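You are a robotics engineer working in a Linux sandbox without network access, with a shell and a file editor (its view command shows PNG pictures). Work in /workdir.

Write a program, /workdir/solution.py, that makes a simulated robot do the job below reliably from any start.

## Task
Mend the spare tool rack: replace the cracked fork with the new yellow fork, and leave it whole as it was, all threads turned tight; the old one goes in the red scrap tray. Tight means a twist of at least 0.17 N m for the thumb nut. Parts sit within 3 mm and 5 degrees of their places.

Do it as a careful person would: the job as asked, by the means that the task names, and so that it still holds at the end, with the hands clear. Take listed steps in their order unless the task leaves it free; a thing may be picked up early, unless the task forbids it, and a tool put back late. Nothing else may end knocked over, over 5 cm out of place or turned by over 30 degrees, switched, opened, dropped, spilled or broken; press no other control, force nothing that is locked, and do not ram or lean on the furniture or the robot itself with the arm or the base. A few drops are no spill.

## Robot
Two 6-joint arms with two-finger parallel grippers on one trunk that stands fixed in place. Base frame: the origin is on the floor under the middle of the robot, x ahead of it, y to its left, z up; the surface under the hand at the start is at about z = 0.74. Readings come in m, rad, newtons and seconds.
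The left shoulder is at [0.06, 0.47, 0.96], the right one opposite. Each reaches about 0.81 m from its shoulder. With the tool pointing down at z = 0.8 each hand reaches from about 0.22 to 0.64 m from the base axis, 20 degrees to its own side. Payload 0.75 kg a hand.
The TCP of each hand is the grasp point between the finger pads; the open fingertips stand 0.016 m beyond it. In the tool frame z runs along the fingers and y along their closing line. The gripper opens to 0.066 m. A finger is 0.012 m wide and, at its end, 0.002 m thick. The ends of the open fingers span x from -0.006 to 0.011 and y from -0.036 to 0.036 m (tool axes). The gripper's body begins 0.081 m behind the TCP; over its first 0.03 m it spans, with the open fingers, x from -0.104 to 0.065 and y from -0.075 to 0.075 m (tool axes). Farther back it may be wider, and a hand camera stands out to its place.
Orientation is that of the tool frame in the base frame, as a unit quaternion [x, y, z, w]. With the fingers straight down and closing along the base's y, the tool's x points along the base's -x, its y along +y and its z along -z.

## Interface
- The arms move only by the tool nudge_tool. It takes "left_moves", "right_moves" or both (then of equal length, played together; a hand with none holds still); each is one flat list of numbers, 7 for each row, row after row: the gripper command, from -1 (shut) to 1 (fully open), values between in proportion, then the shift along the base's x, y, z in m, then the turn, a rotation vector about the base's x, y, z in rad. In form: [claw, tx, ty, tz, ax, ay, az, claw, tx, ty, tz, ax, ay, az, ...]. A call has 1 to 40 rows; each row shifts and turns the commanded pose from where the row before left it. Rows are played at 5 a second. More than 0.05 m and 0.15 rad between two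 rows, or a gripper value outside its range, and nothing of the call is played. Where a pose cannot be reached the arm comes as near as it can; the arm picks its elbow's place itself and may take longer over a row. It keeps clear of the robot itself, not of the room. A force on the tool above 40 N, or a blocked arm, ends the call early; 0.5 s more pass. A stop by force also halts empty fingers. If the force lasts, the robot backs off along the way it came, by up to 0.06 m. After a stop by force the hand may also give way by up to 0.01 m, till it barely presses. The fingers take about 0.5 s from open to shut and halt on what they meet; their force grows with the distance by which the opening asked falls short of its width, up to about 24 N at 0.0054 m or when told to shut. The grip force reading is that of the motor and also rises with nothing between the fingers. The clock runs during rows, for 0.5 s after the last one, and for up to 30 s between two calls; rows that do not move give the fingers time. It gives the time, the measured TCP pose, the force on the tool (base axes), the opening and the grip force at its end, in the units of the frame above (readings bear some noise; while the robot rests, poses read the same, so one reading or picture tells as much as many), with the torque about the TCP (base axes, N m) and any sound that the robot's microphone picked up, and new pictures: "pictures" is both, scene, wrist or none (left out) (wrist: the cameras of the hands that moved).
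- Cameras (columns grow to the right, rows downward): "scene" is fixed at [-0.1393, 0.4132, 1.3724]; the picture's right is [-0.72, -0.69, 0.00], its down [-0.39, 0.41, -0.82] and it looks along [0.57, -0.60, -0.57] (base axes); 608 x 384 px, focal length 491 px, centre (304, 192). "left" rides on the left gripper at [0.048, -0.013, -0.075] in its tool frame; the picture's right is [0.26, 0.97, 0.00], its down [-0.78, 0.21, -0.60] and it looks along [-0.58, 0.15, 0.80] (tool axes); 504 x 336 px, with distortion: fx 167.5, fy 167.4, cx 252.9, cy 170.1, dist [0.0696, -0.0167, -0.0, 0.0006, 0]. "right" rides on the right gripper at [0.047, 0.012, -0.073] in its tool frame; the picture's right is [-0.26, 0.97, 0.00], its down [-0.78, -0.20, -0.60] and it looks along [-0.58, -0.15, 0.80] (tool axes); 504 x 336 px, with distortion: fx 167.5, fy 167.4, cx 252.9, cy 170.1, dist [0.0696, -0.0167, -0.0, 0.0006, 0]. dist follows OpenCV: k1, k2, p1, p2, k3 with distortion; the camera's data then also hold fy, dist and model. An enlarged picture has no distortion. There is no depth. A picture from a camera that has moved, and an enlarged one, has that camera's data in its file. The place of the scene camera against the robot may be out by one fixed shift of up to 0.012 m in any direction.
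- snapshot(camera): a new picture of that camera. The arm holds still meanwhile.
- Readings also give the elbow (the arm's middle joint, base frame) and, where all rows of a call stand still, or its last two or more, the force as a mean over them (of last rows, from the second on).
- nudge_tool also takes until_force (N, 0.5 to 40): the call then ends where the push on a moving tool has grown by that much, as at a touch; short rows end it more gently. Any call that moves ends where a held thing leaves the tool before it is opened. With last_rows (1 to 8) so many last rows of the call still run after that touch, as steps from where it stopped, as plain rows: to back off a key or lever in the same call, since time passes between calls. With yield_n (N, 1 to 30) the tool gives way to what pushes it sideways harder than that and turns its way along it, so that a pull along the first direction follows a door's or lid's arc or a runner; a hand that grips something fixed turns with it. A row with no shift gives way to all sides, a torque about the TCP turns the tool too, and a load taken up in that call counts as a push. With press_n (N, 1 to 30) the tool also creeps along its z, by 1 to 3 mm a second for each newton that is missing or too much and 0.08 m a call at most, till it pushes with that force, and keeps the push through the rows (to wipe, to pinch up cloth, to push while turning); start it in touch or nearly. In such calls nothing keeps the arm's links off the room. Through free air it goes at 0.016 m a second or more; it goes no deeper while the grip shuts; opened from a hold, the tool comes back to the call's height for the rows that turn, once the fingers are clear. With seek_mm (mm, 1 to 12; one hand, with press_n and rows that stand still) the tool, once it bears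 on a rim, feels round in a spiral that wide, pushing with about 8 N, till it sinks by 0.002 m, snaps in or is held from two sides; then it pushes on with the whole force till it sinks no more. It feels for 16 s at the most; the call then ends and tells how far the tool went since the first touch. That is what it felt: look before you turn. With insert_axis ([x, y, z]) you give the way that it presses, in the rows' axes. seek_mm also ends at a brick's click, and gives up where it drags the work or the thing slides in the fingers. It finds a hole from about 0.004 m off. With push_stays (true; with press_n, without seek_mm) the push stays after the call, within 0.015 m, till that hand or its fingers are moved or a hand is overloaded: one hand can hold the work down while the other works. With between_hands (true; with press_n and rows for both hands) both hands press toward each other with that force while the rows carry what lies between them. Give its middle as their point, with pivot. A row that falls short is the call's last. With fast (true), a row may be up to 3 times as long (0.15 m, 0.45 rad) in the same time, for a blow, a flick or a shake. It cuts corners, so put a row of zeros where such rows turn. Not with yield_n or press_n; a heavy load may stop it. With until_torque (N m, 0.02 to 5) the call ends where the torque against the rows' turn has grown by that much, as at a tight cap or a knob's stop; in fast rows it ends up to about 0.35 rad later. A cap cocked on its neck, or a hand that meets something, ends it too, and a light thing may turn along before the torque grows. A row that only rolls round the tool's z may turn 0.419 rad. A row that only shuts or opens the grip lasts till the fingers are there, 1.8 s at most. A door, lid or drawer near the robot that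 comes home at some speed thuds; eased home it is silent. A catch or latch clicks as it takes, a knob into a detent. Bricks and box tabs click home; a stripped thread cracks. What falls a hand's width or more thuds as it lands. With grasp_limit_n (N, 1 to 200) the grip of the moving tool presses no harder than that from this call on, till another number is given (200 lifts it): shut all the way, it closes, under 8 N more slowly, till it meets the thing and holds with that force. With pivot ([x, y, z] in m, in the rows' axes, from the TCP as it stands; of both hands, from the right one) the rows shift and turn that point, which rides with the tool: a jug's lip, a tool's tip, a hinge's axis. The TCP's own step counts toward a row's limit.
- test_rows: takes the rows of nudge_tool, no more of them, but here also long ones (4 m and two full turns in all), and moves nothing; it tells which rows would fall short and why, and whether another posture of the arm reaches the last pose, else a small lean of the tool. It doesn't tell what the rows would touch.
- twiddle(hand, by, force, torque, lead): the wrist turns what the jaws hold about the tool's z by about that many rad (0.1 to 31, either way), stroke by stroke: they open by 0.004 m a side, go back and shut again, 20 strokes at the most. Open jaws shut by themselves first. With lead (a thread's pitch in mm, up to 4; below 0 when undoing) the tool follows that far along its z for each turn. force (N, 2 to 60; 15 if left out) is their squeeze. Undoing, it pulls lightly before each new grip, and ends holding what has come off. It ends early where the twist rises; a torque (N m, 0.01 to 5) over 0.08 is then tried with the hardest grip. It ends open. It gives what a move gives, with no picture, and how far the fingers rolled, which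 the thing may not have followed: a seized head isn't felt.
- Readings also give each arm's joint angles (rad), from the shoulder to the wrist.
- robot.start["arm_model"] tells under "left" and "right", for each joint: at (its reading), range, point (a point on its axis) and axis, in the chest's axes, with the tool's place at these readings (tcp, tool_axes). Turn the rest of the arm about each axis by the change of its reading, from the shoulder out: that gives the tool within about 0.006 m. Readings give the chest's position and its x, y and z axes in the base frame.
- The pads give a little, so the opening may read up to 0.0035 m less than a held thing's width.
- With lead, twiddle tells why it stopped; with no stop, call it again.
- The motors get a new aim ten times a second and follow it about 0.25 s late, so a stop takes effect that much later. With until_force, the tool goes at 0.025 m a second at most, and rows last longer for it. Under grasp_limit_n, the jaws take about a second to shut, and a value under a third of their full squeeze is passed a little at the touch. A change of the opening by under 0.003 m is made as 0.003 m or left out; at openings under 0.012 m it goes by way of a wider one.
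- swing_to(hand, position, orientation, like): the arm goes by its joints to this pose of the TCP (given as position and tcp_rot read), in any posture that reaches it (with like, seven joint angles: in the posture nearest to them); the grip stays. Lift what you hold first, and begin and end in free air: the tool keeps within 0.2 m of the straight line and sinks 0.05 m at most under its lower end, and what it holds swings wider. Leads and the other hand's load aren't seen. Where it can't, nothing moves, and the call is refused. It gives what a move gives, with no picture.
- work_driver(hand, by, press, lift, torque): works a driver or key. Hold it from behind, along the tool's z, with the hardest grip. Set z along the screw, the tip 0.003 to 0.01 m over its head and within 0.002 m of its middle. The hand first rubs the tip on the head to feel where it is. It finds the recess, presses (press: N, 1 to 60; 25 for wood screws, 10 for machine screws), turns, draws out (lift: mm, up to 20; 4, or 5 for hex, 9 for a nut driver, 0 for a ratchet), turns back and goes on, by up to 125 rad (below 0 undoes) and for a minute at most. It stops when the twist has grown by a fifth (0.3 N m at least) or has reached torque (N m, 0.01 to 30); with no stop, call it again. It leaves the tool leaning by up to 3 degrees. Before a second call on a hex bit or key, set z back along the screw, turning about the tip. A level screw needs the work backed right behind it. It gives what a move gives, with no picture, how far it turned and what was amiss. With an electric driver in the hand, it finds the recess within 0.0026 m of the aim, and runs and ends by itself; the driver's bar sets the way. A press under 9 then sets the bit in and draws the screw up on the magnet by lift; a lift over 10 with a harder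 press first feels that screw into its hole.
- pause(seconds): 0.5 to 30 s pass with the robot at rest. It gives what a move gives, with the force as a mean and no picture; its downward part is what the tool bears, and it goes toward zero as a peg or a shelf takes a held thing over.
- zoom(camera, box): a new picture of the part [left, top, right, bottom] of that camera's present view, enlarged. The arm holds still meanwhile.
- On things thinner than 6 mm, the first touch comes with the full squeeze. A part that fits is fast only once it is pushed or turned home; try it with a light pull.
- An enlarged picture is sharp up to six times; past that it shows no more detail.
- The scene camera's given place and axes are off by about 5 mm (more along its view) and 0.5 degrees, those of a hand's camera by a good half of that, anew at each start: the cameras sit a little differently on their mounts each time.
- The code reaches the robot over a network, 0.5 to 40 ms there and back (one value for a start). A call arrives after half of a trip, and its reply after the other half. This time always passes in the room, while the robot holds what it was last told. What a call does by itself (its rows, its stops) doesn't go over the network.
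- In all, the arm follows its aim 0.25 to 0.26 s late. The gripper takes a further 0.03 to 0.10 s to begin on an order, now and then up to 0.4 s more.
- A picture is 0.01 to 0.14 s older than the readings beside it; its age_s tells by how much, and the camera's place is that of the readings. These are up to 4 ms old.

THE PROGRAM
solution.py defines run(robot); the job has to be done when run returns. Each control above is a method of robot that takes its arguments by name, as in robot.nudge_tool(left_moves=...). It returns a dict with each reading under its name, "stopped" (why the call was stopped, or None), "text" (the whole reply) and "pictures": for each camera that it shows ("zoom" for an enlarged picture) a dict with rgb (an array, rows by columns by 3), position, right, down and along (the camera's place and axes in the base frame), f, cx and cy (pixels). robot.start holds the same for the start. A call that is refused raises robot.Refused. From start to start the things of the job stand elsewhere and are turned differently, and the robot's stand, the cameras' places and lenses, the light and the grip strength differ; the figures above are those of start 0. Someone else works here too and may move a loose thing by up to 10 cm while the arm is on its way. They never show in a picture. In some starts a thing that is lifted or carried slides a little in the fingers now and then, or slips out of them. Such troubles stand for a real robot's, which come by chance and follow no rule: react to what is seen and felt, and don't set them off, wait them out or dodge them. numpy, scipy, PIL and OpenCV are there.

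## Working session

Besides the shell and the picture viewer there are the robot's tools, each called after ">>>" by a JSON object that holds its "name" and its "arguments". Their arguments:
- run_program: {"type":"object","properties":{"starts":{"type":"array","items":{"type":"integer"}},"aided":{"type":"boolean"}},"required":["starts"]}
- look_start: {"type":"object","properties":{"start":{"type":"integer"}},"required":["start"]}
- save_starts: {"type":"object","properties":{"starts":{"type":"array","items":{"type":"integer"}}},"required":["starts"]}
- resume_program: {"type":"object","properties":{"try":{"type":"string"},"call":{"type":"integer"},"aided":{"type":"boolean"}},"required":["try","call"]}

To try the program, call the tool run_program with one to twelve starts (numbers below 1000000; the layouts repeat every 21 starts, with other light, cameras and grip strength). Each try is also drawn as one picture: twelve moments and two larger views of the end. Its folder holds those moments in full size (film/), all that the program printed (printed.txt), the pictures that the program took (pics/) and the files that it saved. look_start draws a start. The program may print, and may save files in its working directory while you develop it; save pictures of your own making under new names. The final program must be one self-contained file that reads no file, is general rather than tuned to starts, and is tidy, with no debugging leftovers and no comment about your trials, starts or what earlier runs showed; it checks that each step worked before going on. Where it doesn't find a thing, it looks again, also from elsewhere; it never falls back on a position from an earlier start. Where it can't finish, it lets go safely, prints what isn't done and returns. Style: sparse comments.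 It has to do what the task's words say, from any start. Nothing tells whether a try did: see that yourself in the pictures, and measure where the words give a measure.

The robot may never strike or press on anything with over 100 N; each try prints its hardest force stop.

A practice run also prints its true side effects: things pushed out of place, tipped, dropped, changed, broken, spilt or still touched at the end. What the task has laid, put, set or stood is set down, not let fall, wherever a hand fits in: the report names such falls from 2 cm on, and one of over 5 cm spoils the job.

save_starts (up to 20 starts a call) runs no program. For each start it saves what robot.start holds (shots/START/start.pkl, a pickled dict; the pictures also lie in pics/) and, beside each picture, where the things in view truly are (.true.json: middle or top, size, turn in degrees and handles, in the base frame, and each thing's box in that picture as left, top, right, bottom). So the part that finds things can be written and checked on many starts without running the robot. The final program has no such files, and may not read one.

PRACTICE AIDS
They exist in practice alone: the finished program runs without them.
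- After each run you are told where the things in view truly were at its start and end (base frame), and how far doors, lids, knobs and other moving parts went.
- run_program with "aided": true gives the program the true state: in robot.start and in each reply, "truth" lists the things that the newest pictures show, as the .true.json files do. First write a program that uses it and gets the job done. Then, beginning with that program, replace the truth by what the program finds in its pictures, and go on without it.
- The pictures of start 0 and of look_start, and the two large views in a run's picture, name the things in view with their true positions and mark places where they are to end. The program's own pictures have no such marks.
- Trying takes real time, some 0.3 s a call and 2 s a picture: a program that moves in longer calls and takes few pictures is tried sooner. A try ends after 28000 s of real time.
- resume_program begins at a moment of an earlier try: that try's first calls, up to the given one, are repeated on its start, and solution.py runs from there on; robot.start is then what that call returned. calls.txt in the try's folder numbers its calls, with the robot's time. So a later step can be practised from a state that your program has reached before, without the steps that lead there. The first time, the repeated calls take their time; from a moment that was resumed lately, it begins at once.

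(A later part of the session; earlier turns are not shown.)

```bash
cd /workdir; cat src/job.py
```

```text
from world import *

STUD_TOP, THREAD_TOP, LEAD = .028, .0232, .001
# Twist readings (N m) of a nut that runs freely and of a tight one; the wrist's friction adds about 0.05.
FREE, TIGHT = .12, .25
# The fingers settle on the nut's ribs, so it turns by whole notches (degrees).
NOTCH, SIDE_TILT = 45, 5
NUT_OPENING, HOOK, HOLDER_WEIGHT = .034, .003, 4.5
PROBES = [(0, 0), (0, 0), (1.5, 0), (-1.5, 0), (0, 1.5), (0, -1.5), (3, 0), (-3, 0), (2, 2), (-2, -2), (2, -2), (-2, 2)]


def azimuth_of(T):
    return np.arctan2(-T[0, 1], T[1, 1])


class Job(World):
    def __init__(self, robot):
        super().__init__(robot)
        self.worker = self.helper = None
        self.sides = cycle((0, -1, 1, -1))

    def assign_hands(self):
        left, right = [self.lever(hand, shift()) for hand in self.hands]
        self.worker = self.hands[0] if left < right - .04 else self.hands[1]
        self.helper = self.other(self.worker)
        for nut in self.nuts:
            nut.stroke = self.plan_strokes(nut)

    def lever(self, hand, T):
        return np.linalg.norm((apply(twist(hand.x[:6]) @ hand.base, hand.shoulder) - T[:3, 3])[:2])

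    def free_hands(self, but=None):
        return [hand for hand in (self.worker, self.helper) if self.in_hand(hand) in (None, but)]

    def ease(self, T, grasp, room):
        return room.rate(grasp.hand, [raised(T @ grasp.T, .03), T @ grasp.T], grasp.opening)

    def station_room(self, *skip):
        return self.room(self.worker, self.old, self.new, self.strip, self.holder, *skip, alone=True)

    def rack_options(self, part):
        """The grasps in which the working hand serves the part's place on the rack, the least tilted first."""
        if part in self.nuts:
            return [part.grasp(self.worker, part.stroke[0], a) for a in part.turns]
        room = self.station_room(*self.nuts)
        scores = {t: min(self.ease(part.home, part.grasp(self.worker, t), room), .7) for t in range(12, 44, 2)}
        if not max(scores.values()):
            raise Trouble(f'the place of the {part.name} is out of reach')
        tilts = [t for t in scores if scores[t] >= max(scores.values())]
        return [part.grasp(self.worker, t, a) for t in tilts[:10:3] for a in part.turns]

    def rooms(self, part, later=False):
        gone = [p for p in self.parts if p.mounted and later and part is self.new]
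        return {hand: self.room(hand, part, *gone, alone=self.holder.hand is not self.other(hand)) for hand in self.hands}

    def best_grasp(self, T, options, rooms):
        best = 0., None
        for grasp in options:
            best = max(best, (self.ease(T, grasp, rooms[grasp.hand]), grasp), key=first)
            if best[0] >= 1:
                break
        return best

    def any_grasps(self, part, hands):
        """Ways to take a part off the table, the surest first: the strip by its sides, a fork by one of its arms."""
        tilts = 12, 0, 24, -15, 36, -30, 46, 53
        if part in self.nuts:
            turns = (0, 180, 90, 270) if part.lie == 1 else part.turns
            return [part.grasp(hand, tilt, a) for tilt in tilts for a in turns for hand in hands]
        leans = [tool((0, 0, 0), a, tilt) for tilt in tilts for a in (0, 180)]
        if part is self.strip:
            narrow = [(shift(0, y, .0045) @ turn(z=np.pi / 2) @ L, .018) for y in (0, -.022, .022) for L in leans]
        else:
            narrow = [(shift(-.054 + .014 * min(L[0, 2], 0), y, .005) @ L, .013) for L in leans for y in (-.0255, .0255)]
        wide = [(shift(x, 0, .0045) @ L, part.width) for L in leans for x in ([0] if part is self.strip else (-.01, -.035, .015))]
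        return [Grasp(hand, *way) for way in narrow + wide for hand in hands]

    def places(self, part):
        """Clear poses on the table for a part, the handiest first, each with how clear it is."""
        things = Room([item for item in self.items(lambda p: p is not part and not p.hold) if item[0] is not TABLE_TOP])
        outline, side = points_of(part.items()), self.worker.sign
        outline = outline[outline[:, 2] < .001]
        centre, wish = (outline.min(0) + outline.max(0)) / 2, np.array([-.17, -.08 * side])
        grid = [np.array([x, y + self.middle]) for x in np.arange(-.205, 0, .02) for y in np.arange(-.24, .32, .02)]
        for place, a in product(sorted(grid, key=lambda p: np.linalg.norm((p - wish) * (2.5, 1))),
                                sorted(range(-180, 180, 20), key=lambda a: abs(a - 30 * side))):
            T = shift(*place, TABLE_Z) @ turn(z=np.radians(a)) @ shift(*-centre)
            P = apply(T, outline)
            clear = min((things.distance(P).min() - .005) / .02, 1)
            if clear > 0 and P[:, 0].min() > -.235 and P[:, 1].max() < .33 + self.middle:
                yield clear, T

    def free_place(self, part, options=()):
        """A place to put a held part down, where one of the options can take it again."""
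        grasp, best = part.hold._replace(T=off_the_table(part.hold.T, 0)), (0., None)
        room, rooms = self.room(grasp.hand, part), self.rooms(part, True)
        for k, (score, T) in enumerate(self.places(part)):
            if score > best[0]:
                score = min(score, self.ease(T, grasp, room))
            if score > best[0] and options:
                score = min(score, self.best_grasp(T, options, rooms)[0])
            best = max(best, (score, T), key=first)
            if best[0] >= max(1 - k / 2000, .5):
                break
        if options and best[0] < .45:
            return self.free_place(part)
        if not best[0]:
            raise Trouble(f'there is no free place for the {part.name}')
        return best[1]

    def sight_rack(self, hand):
        if not (self.look(hand) or self.look(hand, .4)):
            raise Trouble(f'the {hand.name} camera has lost the rack')

    def sight(self, hand, part):
        """Bring the hand's and the part's poses into agreement with a picture."""
        if part.mounted:
            return self.sight_rack(hand)
        T, share = self.measure(hand, part, LOOSE)
        if share > .6:
            part.T = T
        elif part in (self.tray, *self.nuts) or not self.spot(hand, part, hand.look(FULL)):
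            raise Lost(part)

    def inspect(self, part, firm=True):
        """Measure anew how a part lies in the fingers."""
        T, share = self.measure(part.hand, part, BY_THE_ENDS if part is self.strip else IN_HAND, .008, firm)
        seen = share > (.4 if part is self.holder else .5)
        if seen:
            part.hold = part.hold._replace(T=inv(T) @ part.hand.tip)
        return seen

    def approach(self, hand, T, width):
        """Travel to T, or as far back along the fingers as there is room for."""
        room = self.room(hand)
        for ahead in (0, .015, .03, .045):
            if room.rate(hand, [T @ shift(z=ahead)], width) > .3:
                break
        else:
            ahead = 0
        self.travel(hand, T @ shift(z=ahead), width)

    def take(self, part, grasp):
        hand, hover = grasp.hand, part.height + .005 - grasp.T[2, 3]
        self.make_way(hand)
        for attempt, aside in enumerate((0, 0, 1, -1, 0, 1.8, -1.8)):
            before = part.T
            for back in (.06, .025, 0)[min(attempt, 1):]:
                G = raised(part.T @ grasp.T, hover) @ shift(z=-back)
                if back:
                    self.approach(hand, G, grasp.opening)
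                else:
                    hand.settle(G, .001)
                self.sight(hand, part)
                if gap(before, part.T)[0] > .02 or gap(before, part.T)[1] > .2:
                    return False
            G = part.T @ grasp.T @ shift(y=aside * MM)
            hand.sink(raised(G, hover - .001))
            hand.move(G, .003)
            self.trace('down', hand, G, part)
            if hand.tip[2, 3] - G[2, 3] < .0035:
                hand.settle(G, .0012, tries=2)
                if abs(hand.grip(0) - grasp.width + .0005) < .003:
                    self.attach(part, grasp)
                    return True
                hand.grip(grasp.opening)
            hand.move(raised(hand.tip, .02), .005)
        raise Trouble(f'the fingers do not get hold of the {part.name}')

    def attach(self, part, grasp):
        miss = inv(grasp.T) @ inv(part.T) @ grasp.hand.tip
        miss[1, 3] = 0
        part.hold = grasp._replace(T=grasp.T @ miss)

    def lift(self, part):
        hand, start, width, push = part.hand, part.hand.tip, part.hand.width, 0
        top, risen = STUD_TOP + .008 - part.T[2, 3] if part.mounted else .012, 0.
        while risen < top - .005:
            if push > 6:
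                raise Trouble(f'the {part.name} is stuck')
            hand.move(raised(start, min(risen + .013, top)), .003 if part.mounted else .006, force=(0, 0, push))
            self.check_hold(hand)
            self.trace('lift', hand, start, part)
            if part.mounted and hand.width < width - .0025:
                raise Trouble(f'a finger has slid off the {part.name}')
            before, risen = risen, hand.tip[2, 3] - start[2, 3]
            push += 3 * (risen < before + .003)
        self.inspect(part, part.mounted)
        part.mounted = False
        self.trace('held', hand, start, part)

    def aim(self, part, T):
        """The hand's pose that brings a held part to T, pitched as little as its reach demands."""
        for pitch in (0, -2, 2, -4, 4, -7, 7, -10, 10, -15, 15, -22, 22):
            G = off_the_table(T @ part.hold.T) @ turn(y=np.radians(pitch))
            if all(part.hand.joints(raised(G, h)) is not None for h in (-.004, .03)):
                return G
        raise Trouble(f'the place for the {part.name} is out of reach')

    def lower(self, hand, G, depth):
        """Let the hand down from G by up to depth; True if it comes to rest on something."""
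        for drop in np.arange(.004, depth + .008, .004):
            before = hand.tip[2, 3]
            hand.move(raised(G, -drop), .004)
            self.check_hold(hand)
            if hand.tip[2, 3] > before - .0015 and (hand.tip[2, 3] > G[2, 3] - drop + .004 or hand.force[2] > 13):
                return True
        return False

    def release(self, part):
        grasp = part.hold
        grasp.hand.load = 0.
        grasp.hand.relax()
        part.T, part.hold = part.T if part.mounted else part.pose, None
        grasp.hand.grip(grasp.opening)

    def set_down(self, part, T):
        """Put a held part down at T; False if something is in the way."""
        hand, clear = part.hand, .03 if T[2, 3] < TABLE_Z + .001 else .045
        self.make_way(hand)
        self.travel(hand, raised(self.aim(part, T), clear))
        self.inspect(part, False)
        G = self.aim(part, T)
        hand.settle(raised(G, clear - .018), .002)
        self.lower(hand, raised(G, clear - .018), clear)
        self.trace('set', hand, G, part)
        if hand.tip[2, 3] > G[2, 3] + .007:
            hand.move(raised(G, clear), .006)
            return False
        self.release(part)
        part.T = level(part.T, min(T[2, 3], TABLE_Z + .002))
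        hand.move(raised(G, clear), .006)
        self.sight(hand, part)
        self.trace('lies', hand, G, part)
        return True

    def persist(self, step, *arguments):
        """Repeat a step until it says that it is done, finding again what gets lost on the way."""
        setbacks = 0
        for _ in range(20):
            try:
                if step(*arguments):
                    return
            except Lost as lost:
                print(lost)
                self.recover(lost.part)
            except Gone:
                raise
            except Trouble as trouble:
                setbacks += 1
                if setbacks > 2:
                    raise
                print(trouble)
                self.regroup()
        raise Trouble(f'{step.__name__} fails time and again')

    def recover(self, part):
        if part is self.holder:
            if gap(part.T, part.home)[0] > .05:
                raise Gone('the tool holder is lost')
            part.T = part.home
            return self.back_off(self.worker)
        near = part.home is not None and np.linalg.norm((part.T - part.home)[:2, 3]) < .03
        part.mounted = False
        if not (near and self.on_studs(part)):
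            self.search(self.free_hands() or [self.worker], part)

    def on_studs(self, part):
        """True if a close look shows the part on its studs."""
        part.rest(0)
        hand, last, grasp = self.worker, part.T, self.rack_options(part)[0]
        part.T = part.home
        G = part.grasp(hand, *part.stroke[:2]).T if part in self.nuts else grasp.T
        self.make_way(hand)
        self.travel(hand, shift(*part.home[:2, 3], STUD_TOP + .008) @ G @ shift(z=-.02), OPEN)
        self.sight_rack(hand)
        best = .5, last
        for z in np.linspace(part.home[2, 3], THREAD_TOP, 3) if part in self.nuts else [part.home[2, 3]]:
            part.T = shift(*part.home[:2, 3], z)
            T, share = self.measure(hand, part, ON_STUD, firm=True)
            best = max(best, (share * (abs(T[2, 3] - z) < .003), part.T), key=first)
        part.T, part.mounted = best[1], best[1] is not last
        return part.mounted

    def back_off(self, hand):
        """Take a hand off the work, leaving there what is not yet free of it."""
        part = self.in_hand(hand)
        if part and part.mounted:
            self.release(part)
        elif not part:
            hand.relax()
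            hand.grip(min(hand.width + .012, OPEN))
        hand.move(hand.tip @ shift(z=-.04), .008)

    def regroup(self):
        if self.holder.hand is not self.worker:
            self.back_off(self.worker)
            self.survey(self.worker, 2)
        for part in self.parts:
            if part.hold and part is not self.holder:
                self.park(part)

    def stage(self, part, options, needed=True):
        """True once the loose part lies where one of the options can take it; else moves it toward such a place."""
        now, later = self.rooms(part), self.rooms(part, True)
        score = self.best_grasp(part.T, options, later)[0]
        if score > .4:
            return True
        goals = [T for clear, T in islice(self.places(part), 0, None, 5)
                 if clear > .5 and self.best_grasp(T, options, later)[0] > .5][:120]
        grasps = self.any_grasps(part, self.free_hands())
        onward = [grasp for grasp in grasps if any(self.ease(T, grasp, now[grasp.hand]) > .5 for T in goals)]
        other, grasp = self.best_grasp(part.T, onward, now)
        detour = self.best_grasp(part.T, grasps, now)
        if other < min(.4, detour[0] - .1):
            (other, grasp), options = detour, onward
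        if max(score, other) < .25 and self.drag(part):
            return False
        if score >= other * bool(onward):
            if score or not needed:
                return True
            raise Trouble(f'the {part.name} lies out of reach')
< truncated lines 323-666 >
...places = [shift(x, -helper.sign * y, .01) @ turn(z=np.radians(hand.sign * a))
                  for y in np.arange(0, .25, .03) for x in (-.17, -.2) for a in (0, 20, -20, 40, 60)]
        for T in sorted(places, key=lambda T: round(max(self.lever(helper, T), .54), 2)):
            path = self.glide(hand, T)
            if path and self.knob_grasp(T, path[-1])[0] > .7:
                done = hand.follow(path)
                self.check_hold(hand)
                self.inspect(self.holder)
                return done
        raise Trouble('there is no room to hand the tool holder over')

    def knob_grasp(self, T, worker_at=None):
        hand = self.helper
        room = self.room(hand, self.holder, other_at=worker_at)
        inward = apply(hand.base, hand.shoulder) - T[:3, 3]
        azimuth = np.degrees(np.arctan2(-inward[1], -inward[0]))
        options = [inv(T) @ tool(apply(T, (0, 0, KNOB_Z)), azimuth + a * hand.sign, tilt) @ shift(z=.009)
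                   for tilt in (30, 38, 22) for a in (0, 20, -20, 40, -40)]
        return max(((room.rate(hand, [T @ G, T @ G @ shift(z=-.06)], .04), Grasp(hand, G, .0105)) for G in options), key=first)

    def hand_over(self, hand):
        holder, giver = self.holder, self.other(hand)
        if holder.hand is hand:
            return True
        score, grasp = (1, self.low_grasp) if hand is self.worker else self.knob_grasp(holder.pose)
        if not score:
            raise Trouble('the other hand does not reach the tool holder')
        self.travel(hand, holder.pose @ grasp.T @ shift(z=-.06), grasp.opening + .008)
        self.look(hand)
        # One picture may misjudge the depth, so the hand goes by the median of all that is known.
        places = [(holder.pose @ grasp.T)[:3, 3]]
        for back in (.04, .02, 0, 0):
            self.check_hold(giver)
            T, share = self.measure(hand, holder, HANGING)
            if share > .35:
                places.append((T @ grasp.T)[:3, 3])
                holder.hold = holder.hold._replace(T=inv(shift(*np.median(places, 0) - places[-1]) @ T) @ giver.tip)
            T = holder.pose
            hand.settle(T @ grasp.T @ shift(z=-back), .0012)
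        self.trace('true at', hand, T @ grasp.T, holder)
        if not self.grip_holder(grasp):
            return False
        self.trace('true gripped', hand, T @ grasp.T, holder)
        hand.load = HOLDER_WEIGHT
        hand.relax()
        self.release(holder)
        holder.T = T
        self.attach(holder, grasp)
        self.meeting = hand.tip
        giver.grip(giver.width + .008)
        giver.move(giver.tip @ shift(z=-.07), .008)
        self.check_hold(hand)
        self.trace('true handed', hand, T @ grasp.T, holder)
        return True

    def hold_aside(self):
        hand = self.helper
        room, load = self.room(hand, alone=True), points_of(self.held(hand))
        places = [shift(x, self.middle - hand.sign * y, .02) for y in np.arange(.4, .1, -.02) for x in (-.17, -.2, -.14)]
        for place in sorted(places, key=lambda T: round(max(self.lever(hand, T), .55), 2)):
            T = shift(*(place - self.holder.pose)[:3, 3]) @ hand.tip
            if place[1, 3] < .29 + self.middle and room.rate(hand, [T], hand.width) >= 1 \
                    and room.distance(apply(T, load)).min() > .02:
                self.travel(hand, T)
                self.trace('parked', hand, T, self.holder)
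                return True
        raise Trouble('there is no room to hold the tool holder aside')

    def bring_holder(self):
        if self.holder.hand is self.helper:
            self.make_way(self.helper)
            self.travel(self.helper, self.meeting)
        return self.hand_over(self.worker)

    def hang_holder(self):
        """Slide the holder between the fork's prongs until it meets their noses."""
        hand, holder = self.worker, self.holder
        at = lambda x, z=0.: shift(x, 0, .0015 + z) @ holder.hold.T
        if not holder.hold:
            return True
        self.make_way(hand)
        self.inspect(holder, False)
        hand.move(at(-.15, .005), .008)
        self.trace('true', hand, at(-.15, .005), holder)
        for z in np.array([0, 0, 0, 0, 1, -1, 0, 1, -1, 2, -2, 3, -3]) * MM:
            hand.settle(at(-.125, z), .002)
            self.check_hold(hand)
            self.sight_rack(hand)
            seen, width = self.inspect(holder), hand.width
            hand.settle(at(-.115, z), .0006)
            self.trace('true before', hand, at(-.115, z), holder)
            for x in (-.106, -.098, -.091, -.086, -.082, -.079):
                if not seen or hand.width < width - .001:
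                    break
                hand.move(at(x, z), .004)
                self.check_hold(hand)
                self.trace(f'true {x}', hand, at(x, z), holder)
                if holder.pose[0, 3] < x - .003:
                    break
            met = holder.pose[0, 3] > -.085 and self.inspect(holder)
            if met and holder.pose[0, 3] > -.085 and abs(holder.pose[2, 3]) < .004 and holder.pose[2, 2] > .995:
                self.release(holder)
                holder.T = shift(holder.T[0, 3])
                hand.grip(.05)
                hand.move(hand.tip @ shift(z=-.06), .008)
                self.trace('true back', hand, hand.tip, holder)
                return True
            hand.move(at(-.125, z), .004)
        raise Trouble('the tool holder does not go between the prongs')

    def push_holder(self):
        """Push the holder past the fork's noses by its flange; where it jams there, lever it past one nose at a time."""
        hand, holder = self.worker, self.holder
        x, force, free, near = holder.T[0, 3] - .006, 0, True, holder.T[0, 3] > -.07
        side = 0 if near else next(self.sides) * hand.sign
        back, end = (.02, -.07) if side else (FLAT, SEAT_X + .002)
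        at = lambda x: tool((x - back, .014 * side, .0105), 0, 58)
        self.travel(hand, at(x) @ shift(z=-.035), .003 if side else .012)
        self.sight_rack(hand)
        hand.settle(at(x), .001)
        while free and force < (4 if x > SEAT_X - .008 else 8) and x < end:
            free = hand.move(at(x + .0025), .003, force=force * hand.base[:3, :3].T @ (1, 0, -.5))
            self.trace(f'push {side} {force}', hand, at(x), holder)
            last, x = x, hand.tip[0, 3] + back
            force, free = force + 1.5 * (x < last + .001), free and x < last + .007
        hand.relax()
        holder.T = shift(min(x, SEAT_X))
        hand.move(hand.tip @ shift(z=-.03), .005)

    def holder_yaw(self, hand):
        """How far the holder is turned, by the straight edge that the flat gives to the top of its flange."""
        view = self.close_up(hand, [(HOLDER[1], self.holder.T)], .004)
        r, y = np.meshgrid(np.arange(FLAT - .003, FLAT + .003, .0002), np.linspace(-.009, .009, 37))
        strip, back, edge = np.stack([-r, y, np.full_like(r, .012)], -1), inv(hand.tip @ hand.mount) @ self.holder.T, {}
        for a in np.arange(-50, 50.1, .5):
            uv = view.project(apply(back @ turn(z=np.radians(a)), strip))
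            profile = map_coordinates(view.bright, uv.T[::-1], order=1, mode='nearest').mean(1)
            edge[a] = (profile[:-2] - profile[2:]).max()
        return max(edge, key=edge.get)

    def seat_holder(self):
        """True once the holder is seen in its seat and turned as it was; else pushes it home or turns it."""
        hand, holder = self.worker, self.holder
        room = self.room(hand, holder, alone=True)
        at = lambda tilt, azimuth, back=0.: tool(apply(holder.T, (0, 0, .04)), azimuth, tilt) @ shift(z=.004 - back)
        tilt, azimuth = max(product((25, 32, 40), np.array([15, 30, 0]) * hand.sign), key=lambda way: room.rate(
            hand, [at(way[0], way[1] + a, back) for a in (-15, 15) for back in (0, .05)], .04))
        self.make_way(hand)
        self.travel(hand, at(tilt, azimuth, .05), .04)
        self.sight_holder(hand)
        if holder.T[0, 3] < SEAT_X - .002:
            self.push_holder()
            return False
        yaw = self.holder_yaw(hand)
        self.trace(f'true yaw {yaw}', hand, hand.tip, holder)
        holder.mounted = abs(yaw) < 2.2
        if not holder.mounted:
            half = np.clip(yaw / 2, -15, 15)
            hand.move(at(tilt, azimuth + half, .02), .008)
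            hand.settle(at(tilt, azimuth + half))
            hand.grip(0)
            hand.move(at(tilt, azimuth - half), .001)
            hand.relax()
            hand.grip(.04)
            hand.move(at(tilt, azimuth - half, .05), .008)
        return holder.mounted

    def return_holder(self):
        for step in (self.bring_holder, self.hang_holder, self.seat_holder):
            self.persist(step)

    def lay_holder(self):
        """Stand the holder on a clear part of the table and let it over, turning in the fingers, until it lies."""
        hand, holder = self.holder.hand, self.holder
        if not hand:
            return
        things = Room([item for item in self.items(lambda p: not p.hold) if item[0] is not TABLE_TOP])
        room, length = self.room(hand), holder.hold.T[2, 3] + .075
        for x, y, a in product((-.13, -.17, -.21, -.07, -.01), np.arange(-.44, .44, .02) * hand.sign, (60, 90, 30, 0)):
            foot = shift(x, y + self.middle, TABLE_Z) @ turn(z=np.radians(a * hand.sign))
            grips = [apply(foot @ turn(y=-t), (0, 0, length)) for t in np.linspace(0, np.arccos(.024 / length), 16)]
            arc = [tool(p, a * hand.sign, np.degrees(np.arccos(-hand.tip[2, 2]))) for p in grips]
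            axis = np.linspace(foot[:3, 3], grips[-1], 8)
            if things.distance(axis).min() > .03 and (axis[:, :2] > (-.22, -.44)).all() \
                    and axis[:, 1].max() < .31 + self.middle and room.rate(hand, arc[::5], hand.width) > .3:
                self.make_way(hand)
                self.travel(hand, raised(arc[0], .015))
                self.lower(hand, hand.tip, .015)
                hand.load /= 2
                hand.follow(hand.path(arc[1:]))
                self.release(holder)
                holder.T = None
                return hand.move(raised(hand.tip, .06), .01)

    def tray_place(self, grasp, room=None, leans=(0, 12, -12)):
        """Where the cracked fork goes in the tray; if that is far off, it is let down on its near edge first."""
        room = room or self.open_room(grasp.hand, self.old)
        middle = shift(-points_of(self.old.items())[:, 0].mean())
        places = [self.tray.T @ shift(z=.002 + .032 * abs(lean)) @ turn(x=lean) @ turn(z=np.radians(a + b)) @ middle
                  for lean in np.radians(leans) for b in (0, 10, -10) for a in (0, 180)]
        return max(((min(self.ease(T, grasp, room), .55), T) for T in places), key=first)

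    def tray_options(self, hands):
        rooms = {hand: self.room(hand, self.old, alone=True) for hand in hands}
        return [grasp for grasp in self.any_grasps(self.old, hands) if self.tray_place(grasp, rooms[grasp.hand], [0])[0] > .5]

    def scrapped(self):
        if self.old.hold or self.old.T is None or self.tray.T is None:
            return False
        return (abs(apply(inv(self.tray.T) @ self.old.T, OLD_FORK.verts)[:, :2]) < (.079, .061)).all()

    def discard(self):
        old, tray = self.old, self.tray
        if self.scrapped():
            return True
        if not old.hold and not self.fetch(old, self.tray_options(self.free_hands())):
            return False
        hand = old.hand
        score, T = self.tray_place(old.hold)
        if not score:
            self.park(old, self.tray_options(self.hands))
            return False
        self.make_way(hand)
        self.travel(hand, raised(self.aim(old, T), .05))
        T, share = self.measure(hand, tray, LOOSE)
        tray.T = T if share > .6 else tray.T
        if not self.set_down(old, self.tray_place(old.hold)[1]):
            raise Lost(tray)
        self.sight(hand, tray)
        return self.scrapped()

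    def put_away(self):
        """Take the cracked fork to the tray, or else to the table until a hand that reaches the tray is free."""
        if self.old.hold and self.tray_place(self.old.hold)[0] > .5:
            return self.discard()
        return self.park(self.old, self.tray_options(self.hands))

    def prepare(self):
        for hand in self.hands:
            hand.swing(hand.solve(stand_by(hand)))
        for hand in self.hands * 2:
            if hand.name not in self.orange and self.find_rack(hand):
                self.survey(hand, 5)
                self.withdraw(hand)
        if len(self.orange) < 2:
            raise Trouble('the hand cameras do not find the rack with its cracked fork')
        self.assign_hands()
        for part in (self.tray, self.new):
            self.search(self.free_hands(), part)

    def mend(self):
        self.prepare()
        self.persist(self.stage, self.new, self.rack_options(self.new), False)
        self.persist(self.pull_holder)
        self.persist(self.offer_holder)
        self.persist(self.hand_over, self.helper)
        self.persist(self.hold_aside)
        for part in (*self.nuts, self.strip, self.old):
            self.persist(self.dismount, part)
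        self.persist(self.mount, self.new)
        self.persist(self.mount, self.strip)
        for nut in self.nuts:
            self.persist(self.tighten, nut)
        self.return_holder()
        self.persist(self.discard)
        for hand in self.hands:
            self.withdraw(hand)

    def clear(self, hand):
        part = self.in_hand(hand)
        if part and not part.mounted:
            self.lower(hand, hand.tip, .2)
            self.release(part)
        self.back_off(hand)
        self.withdraw(hand)

    def give_up(self):
        """Put down what is held, the holder into the fork if that is clamped, and take the hands away."""
        loose = [part for part in self.parts if part.hold and not part.mounted]
        steps = [(self.persist, self.park, part) for part in loose if part is not self.holder]
        if self.holder in loose:
            steps += [(self.return_holder,)] * any(nut.tight for nut in self.nuts) + [(self.lay_holder,)]
        for step, *arguments in steps + [(self.clear, hand) for hand in (self.worker, self.helper) if hand]:
            try:
                step(*arguments)
            except Exception as trouble:
                print(trouble)

    def undone(self):
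        states = {'the cracked fork is not in the scrap tray': self.scrapped(),
                  'the new fork is not on the rack': self.new.mounted,
                  'the clamp strip is not in its place': self.strip.mounted,
                  'the thumb nuts are not both tight': all(nut.tight for nut in self.nuts),
                  'the tool holder is not in its seat': self.holder.mounted and self.holder.T[0, 3] > SEAT_X - .003}
        return [what for what, done in states.items() if not done]

    def trace(self, *arguments):
        pass
```

```bash
cd /workdir; sed -n 320,670p src/job.py
```

```text
            if score or not needed:
                return True
            raise Trouble(f'the {part.name} lies out of reach')
        if self.take(part, grasp):
            self.lift(part)
            self.park(part, options)
        return False

    def catches(self, part):
        """Where a part can be pinched or hooked: the spot, the line to close along if it matters, and the opening."""
        if part in self.nuts:
            return [((0, 0, .011), None, .04)]
        if part is self.strip:
            return [((0, y, .006), part.T[:3, 0], .04) for y in (0, -.022, .022)]
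        arms = [((x, y, .006), part.T[:3, 1], .03) for x in (-.06, -.09) for y in (-.026, .026)]
        return arms + [((SEAT_X, 0, .006), None, HOOK)]

    def drag(self, part):
        """Draw a part along the table into the open; False if it is out of reach."""
        rooms, best = self.rooms(part), (0.,)
        for (spot, line, opening), depth, tilt, a, hand in product(self.catches(part), (.003, -.002), (36, 46, 54, 24, 12),
                                                                   (0, 8, -8, 16, -16, 30, -30, 50, 70), self.free_hands()):
            T = tool(apply(part.T, spot), a * hand.sign, tilt) @ shift(z=depth)
            if best[0] >= .5 or line is not None and abs(line @ T[:3, 1]) < .75:
                continue
            score = rooms[hand].rate(hand, [T, T @ shift(z=-.03)], opening)
            for way in (np.array([-.17, -.1 * self.worker.sign]) - T[:2, 3]) * ((1, 1), (1, .3), (1, 0), (.3, 1)):
                length = np.linalg.norm(way)
                if score > best[0] and length > .02 and (opening > HOOK or part.T[:2, 0] @ way > -.6 * length):
                    end = shift(*way * min(1, .06 / length)) @ T
                    best = max(best, (min(score, rooms[hand].rate(hand, [end], opening)), hand, T, end, opening), key=first)
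        if not best[0]:
            return False
        _, hand, T, end, opening = best
        self.make_way(hand)
        self.approach(hand, T @ shift(z=-.05), opening)
        hand.settle(T @ shift(z=-.02), .002)
        hand.settle(T, .0015, tries=3)
        hand.grip(0)
        hand.move(end, .004)
        hand.grip(opening)
        hand.move(hand.tip @ shift(z=-.03), .006)
        part.T = shift(*(end - T)[:2, 3]) @ part.T
        self.search(self.free_hands(), part)
        return True

    def fetch(self, part, options):
        """True once the part is held in one of these grasps; a nut that has tipped over is stood up first."""
        ways = lambda: part.tipping_grasps(self.free_hands(part)) if part.lie else options
        if not part.hold:
            if not (self.stage(part, ways()) and self.take(part, self.best_grasp(part.T, ways(), self.rooms(part))[1])):
                return False
            self.lift(part)
            if part.lie:
                part.tip_up()
                self.park(part, ways())
                self.examine(self.free_hands(), part)
        return bool(part.hold)

    def park(self, part, options=()):
        for _ in range(3):
            if not part.hold or self.set_down(part, self.free_place(part, options)):
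                return True
            self.take_stock(part.hand)
        raise Trouble(f'the {part.name} cannot be put down')

    def take_stock(self, hand):
        """Find again all that lies on the table."""
        for part in self.parts:
            if not (part.mounted or part.hold):
                self.search(self.free_hands() or [hand], part)

    def dismount(self, part):
        """Take a part off the studs and put it aside."""
        if part.mounted and part in self.nuts:
            self.unscrew(part)
        elif part.mounted and self.take(part, self.rack_options(part)[0]):
            self.lift(part)
        if part.mounted:
            return False
        return self.put_away() if part is self.old else self.park(part, self.rack_options(part))

    def put_on(self, part, seat, yaw=0.):
        """Lower a held part over the studs until it rests at the height of its seat."""
        hand, over, misses = part.hand, shift(*part.home[:2, 3], STUD_TOP + .004) @ turn(z=yaw), 0
        self.make_way(hand)
        if gap(hand.tip, self.aim(part, over))[0] > .02:
            self.travel(hand, raised(self.aim(part, over), .02))
            self.look(hand)
        hand.settle(raised(self.aim(part, over), .005), .002)
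        for _ in range(20):
            self.sight_rack(hand)
            self.inspect(part)
            G = shift(*np.multiply(PROBES[misses % len(PROBES)], MM)) @ self.aim(part, over)
            hand.sink(G)
            self.trace('over', hand, G, part)
            self.lower(hand, G, over[2, 3] - seat + .004)
            self.trace('probe', hand, G, part)
            if part.pose[2, 3] < min(seat + .0035, (seat + STUD_TOP) / 2):
                return
            misses += np.linalg.norm((hand.tip - G)[:2, 3]) < .001
            hand.move(raised(G, .005), .003)
        raise Trouble(f'the {part.name} does not go onto the studs')

    def mount(self, part):
        if part.mounted:
            return True
        if not self.fetch(part, self.rack_options(part)):
            return False
        hand = part.hand
        self.put_on(part, part.home[2, 3], np.pi * (abs(azimuth_of(part.hold.T)) > np.pi / 2))
        self.release(part)
        part.T, part.mounted = part.home, True
        hand.move(raised(hand.tip, STUD_TOP + .008 - hand.tip[2, 3]), .004)
        self.sight_rack(hand)
        T, share = self.measure(hand, part, LOOSE, firm=True)
        self.trace('lies', hand, hand.tip, part)
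        if share < .4 or gap(T, part.home)[0] > .006:
            raise Lost(part)
        return True

    def plan_strokes(self, nut):
        """Tilt, middle azimuth, half swing and half roll of the stroke that turns this nut by the most notches."""
        hand, room = self.worker, self.station_room(nut)

        def free(stroke, phase, bend):
            poses = [self.nut_pose(nut, stroke, phase, z) for z in (nut.home[2, 3], STUD_TOP + .003)]
            return room.rate(hand, poses, NUT_OPENING) > .35 and hand.joints(poses[0])[2] > LIMITS[2, 0] + bend

        azimuths = np.arange(-96, 97, 6) + 30 * hand.sign
        for bend in (.28, .18, .07):
            best = 0, None
            for tilt in range(4, 42, 2):
                ok = np.flatnonzero(np.diff([0] + [free((tilt, a, 0, 0), 0, bend) for a in azimuths] + [0])).reshape(-1, 2)
                if not len(ok) or best[0] == 4:
                    continue
                low, high = azimuths[max(ok, key=np.diff) - (0, 1)]
                most = np.degrees(np.arcsin(min(np.sin(np.radians(SIDE_TILT)) / np.sin(np.radians(tilt)), 1)))
                for notches in range(best[0] + 1, 5):
                    swing = min(high - low, notches * NOTCH) / 2
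                    plan = tilt, (low + high) / 2, swing, notches * NOTCH / 2 - swing
                    if swing >= 15 and plan[3] <= most and all(free(plan, s, bend) for s in (-1, -.5, .5, 1)):
                        best = notches, plan
            if best[0]:
                return best[1]
        raise Trouble('a thumb nut is out of reach')

    def nut_pose(self, nut, plan, phase, z=None):
        tilt, azimuth, swing, roll = plan
        z = nut.T[2, 3] if z is None else z
        grasp = nut.grasp(self.worker, tilt, azimuth + phase * swing)
        return shift(*nut.home[:2, 3], z) @ grasp.T @ turn(z=-np.radians(phase * roll))

    def sweep(self, nut, plan, start, end, width, step=8., **options):
        n = int(abs(end - start) * (plan[2] + plan[3]) / step) + 1
        poses = [self.nut_pose(nut, plan, s) for s in np.linspace(start, end, n + 1)[1:]]
        return self.worker.follow(self.worker.path(poses), width=width, rest=1, **options)

    def reach_nut(self, nut, plan):
        hand = self.worker
        self.make_way(hand)
        self.travel(hand, self.nut_pose(nut, plan, 0, STUD_TOP + .012) @ shift(z=-.03), NUT_OPENING)
        self.sight(hand, nut)
        hand.settle(self.nut_pose(nut, plan, 0) @ shift(z=-.018), .0015)
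        self.sight(hand, nut)
        T, share = self.measure(hand, nut, ON_STUD, firm=True)
        if share < .4:
            raise Lost(nut)
        self.screw(nut, np.clip(nut.T[2, 3], T[2, 3] - .0015, T[2, 3] + .0015))
        hand.settle(self.nut_pose(nut, plan, 0))

    def screw(self, nut, z):
        nut.T = shift(*nut.home[:2, 3], np.clip(z, nut.home[2, 3], THREAD_TOP))

    def leave_nut(self):
        hand = self.worker
        hand.relax()
        hand.grip(NUT_OPENING)
        hand.move(raised(hand.tip, .025), .006)

    def wind_back(self, nut, plan, start, end):
        """Go back with open fingers; True if the hand ends at the right height."""
        hand, T = self.worker, self.nut_pose(nut, plan, end)
        self.sweep(nut, plan, start, end, NUT_OPENING, 12.)
        hand.settle(T, .0015, tries=3)
        hand.settle(T, .003, tries=4)
        self.trace('ready', hand, T, nut)
        return abs(hand.tip[2, 3] - T[2, 3]) < .003

    def turn_nut(self, nut, plan, start, end):
        """Turn the nut with shut fingers; False if the hand is stopped or loses it."""
        done = self.sweep(nut, plan, start, end, 0)
        self.screw(nut, nut.T[2, 3] + round((end - start) * (plan[2] + plan[3]) / NOTCH) * NOTCH / 360 * LEAD)
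        self.trace('turned', self.worker, self.nut_pose(nut, plan, end), nut)
        return done and self.worker.width > nut.width - .004

    def comes_off(self):
        hand, start = self.worker, self.worker.tip
        for height in (.004, .007):
            hand.move(raised(start, height), .005)
            if hand.tip[2, 3] > start[2, 3] + .003:
                return True
        hand.move(start, .005)
        return False

    def unscrew(self, nut):
        """Turn the nut up its stud until a light pull takes it off."""
        hand, plan, phase, nut.tight = self.worker, nut.stroke, 0, False
        self.trace(f'plan {plan}', hand, hand.tip, nut)
        self.reach_nut(nut, plan)
        for _ in range(int(9 * 180 / (plan[2] + plan[3]))):
            self.wind_back(nut, plan, phase, -1)
            phase, height = 1, hand.tip[2, 3]
            if not self.turn_nut(nut, plan, -1, 1):
                break
            risen = hand.tip[2, 3] - height
            held = Grasp(hand, inv(raised(nut.T, max(risen, 0))) @ hand.tip, nut.width)
            if risen > .003 or nut.T[2, 3] > THREAD_TOP - .0001 and self.comes_off():
                nut.hold = held
                return self.lift(nut)
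        self.leave_nut()

    def start_nut(self, nut):
        if nut.mounted:
            return True
        if not self.fetch(nut, self.rack_options(nut)):
            return False
        tilt, azimuth, swing, _ = nut.stroke
        phase, plan = min(1, 30 / swing), (tilt, azimuth, swing, 0)
        self.put_on(nut, THREAD_TOP, np.radians(azimuth + phase * swing) - azimuth_of(nut.hold.T))
        self.screw(nut, THREAD_TOP - .002)
        self.turn_nut(nut, plan, phase, -1)
        self.check_hold(self.worker)
        self.screw(nut, THREAD_TOP - (phase + 1) * swing / 360 * LEAD)
        nut.hold, nut.mounted = None, True
        self.leave_nut()
        return True

    def twist_nut(self, nut, plan):
        """One stroke in short steps, cut short once the twist is past its peak; gives that twist and the phase."""
        hand, low, peak, widths = self.worker, 0., 0., []
        phases = np.linspace(1, -1, int(plan[2] / 3) + 1)
        for start, end in zip(phases, phases[1:]):
            holds = self.turn_nut(nut, plan, start, end)
            now = hand.torque @ hand.read[:3, 2] / hand.read[2, 2]
            low, peak, widths = min(low, now), max(peak, now), widths + [hand.width]
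            self.trace(f'twist {now:.2f}', hand, self.nut_pose(nut, plan, end), nut)
            drift = np.linalg.norm((hand.tip - self.nut_pose(nut, plan, end))[:2, 3])
            if not holds or drift > .005 or peak > 1.5 * TIGHT or peak > max(TIGHT, now + .04):
                break
        hand.relax()
        # A leaning hand reads too little; when the fingers slip over the ribs, the reading's rise is the twist.
        return peak - low * (holds and np.ptp(widths) > .0009), end

    def tighten(self, nut):
        if not self.start_nut(nut):
            return False
        plan, phase, firm = nut.stroke, 0, 0
        self.reach_nut(nut, plan)
        while nut.T[2, 3] - (plan[2] + plan[3]) / 180 * LEAD > nut.home[2, 3] + .0004:
            self.wind_back(nut, plan, phase, 1)
            if not self.turn_nut(nut, plan, 1, -1):
                self.leave_nut()
                return False
            phase = -1
        # The twist reads true only while the hand swings about the stud without rolling.
        short = plan[0], plan[1], min(plan[2], 24), 0
        phase *= plan[2] / short[2]
        for _ in range(20):
            level_grip = self.wind_back(nut, short, phase, 1)
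            peak, phase = self.twist_nut(nut, short)
            self.trace('true', self.worker, self.worker.tip, nut)
            firm = firm + (level_grip and peak > TIGHT) if peak > FREE else 0
            if firm == 3 or self.worker.width < nut.width - .004:
                break
        self.leave_nut()
        nut.tight = firm == 3
        return nut.tight

    def sight_holder(self, hand):
        """Find how far along the fork the holder hangs."""
        holder, best = self.holder, (.4, None)
        self.sight_rack(hand)
        for x in (holder.T[0, 3], SEAT_X, -.066, -.075, -.084):
            if best[0] < .55:
                holder.T = shift(x)
                best = max(best, self.measure(hand, holder, IN_FORK)[::-1], key=first)
        if best[1] is None:
            holder.T = holder.home
            raise Trouble('the tool holder is not seen in the fork')
        holder.T = shift(*best[1][:2, 3])

    def pull_holder(self):
        hand, holder = self.worker, self.holder
        room = self.room(hand, holder, alone=True)
        options = [holder.grasp(hand, tilt, hand.sign * a) for tilt in (59, 52, 66, 45) for a in (25, 20, 30, 10, 0, 40)]
        score, self.low_grasp = max(((room.rate(hand, [holder.T @ g.T, shift(-.09) @ holder.T @ g.T], .045), g)
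                                     for g in options), key=first)
        if not score:
            raise Trouble('the tool holder is out of reach')
        self.make_way(hand)
        self.travel(hand, holder.T @ self.low_grasp.T @ shift(z=-.07), .05)
        self.sight_holder(hand)
        G = holder.T @ self.low_grasp.T
        hand.settle(G @ shift(z=-.025), .002)
        self.sight_rack(hand)
        hand.settle(G)
        if not self.grip_holder(self.low_grasp):
            return False
        self.attach(holder, self.low_grasp)
        G, width, hand.load, holder.mounted = holder.home @ holder.hold.T, hand.width, HOLDER_WEIGHT, True
        for force in (0, 3, 6, 10):
            hand.move(shift(-.03) @ G, .004, force=force * hand.base[:3, :3].T @ (-1, 0, 0))
            self.trace(f'pull {force}', hand, G, holder)
            self.check_hold(hand)
            if hand.width < width - .0015:
                break
            if hand.tip[0, 3] < G[0, 3] - .022:
                holder.mounted = False
                hand.move(shift(-.085) @ G, .006)
                self.trace('out', hand, G, holder)
                self.check_hold(hand)
                return True
        self.back_off(hand)
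        return False

    def grip_holder(self, grasp):
        hand = grasp.hand
        if abs(hand.grip(0) - grasp.width) < .0035:
            return True
        hand.grip(grasp.opening)
        hand.move(hand.tip @ shift(z=-.06), .01)
        return False

    def glide(self, hand, T):
        """The straight joint path that carries the holder upright to T, or None."""
        path = [hand.joints(G) for G in hand.line(T @ self.holder.hold.T, .008)]
        if any(q is None for q in path) or abs(np.diff([hand.q] + path, axis=0)).max() > .2:
            return None
        room, load = self.room(hand), points_of(self.held(hand))
        if all(room.clearance(hand, q, hand.width, load) > .008 for q in path[len(path) // 4:]):
            return path

    def offer_holder(self):
        """Bring the holder to where the other hand can bear it."""
        hand, helper = self.worker, self.helper
        places = [shift(x, -helper.sign * y, .01) @ turn(z=np.radians(hand.sign * a))
                  for y in np.arange(0, .25, .03) for x in (-.17, -.2) for a in (0, 20, -20, 40, 60)]
        for T in sorted(places, key=lambda T: round(max(self.lever(helper, T), .54), 2)):
            path = self.glide(hand, T)
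            if path and self.knob_grasp(T, path[-1])[0] > .7:
```

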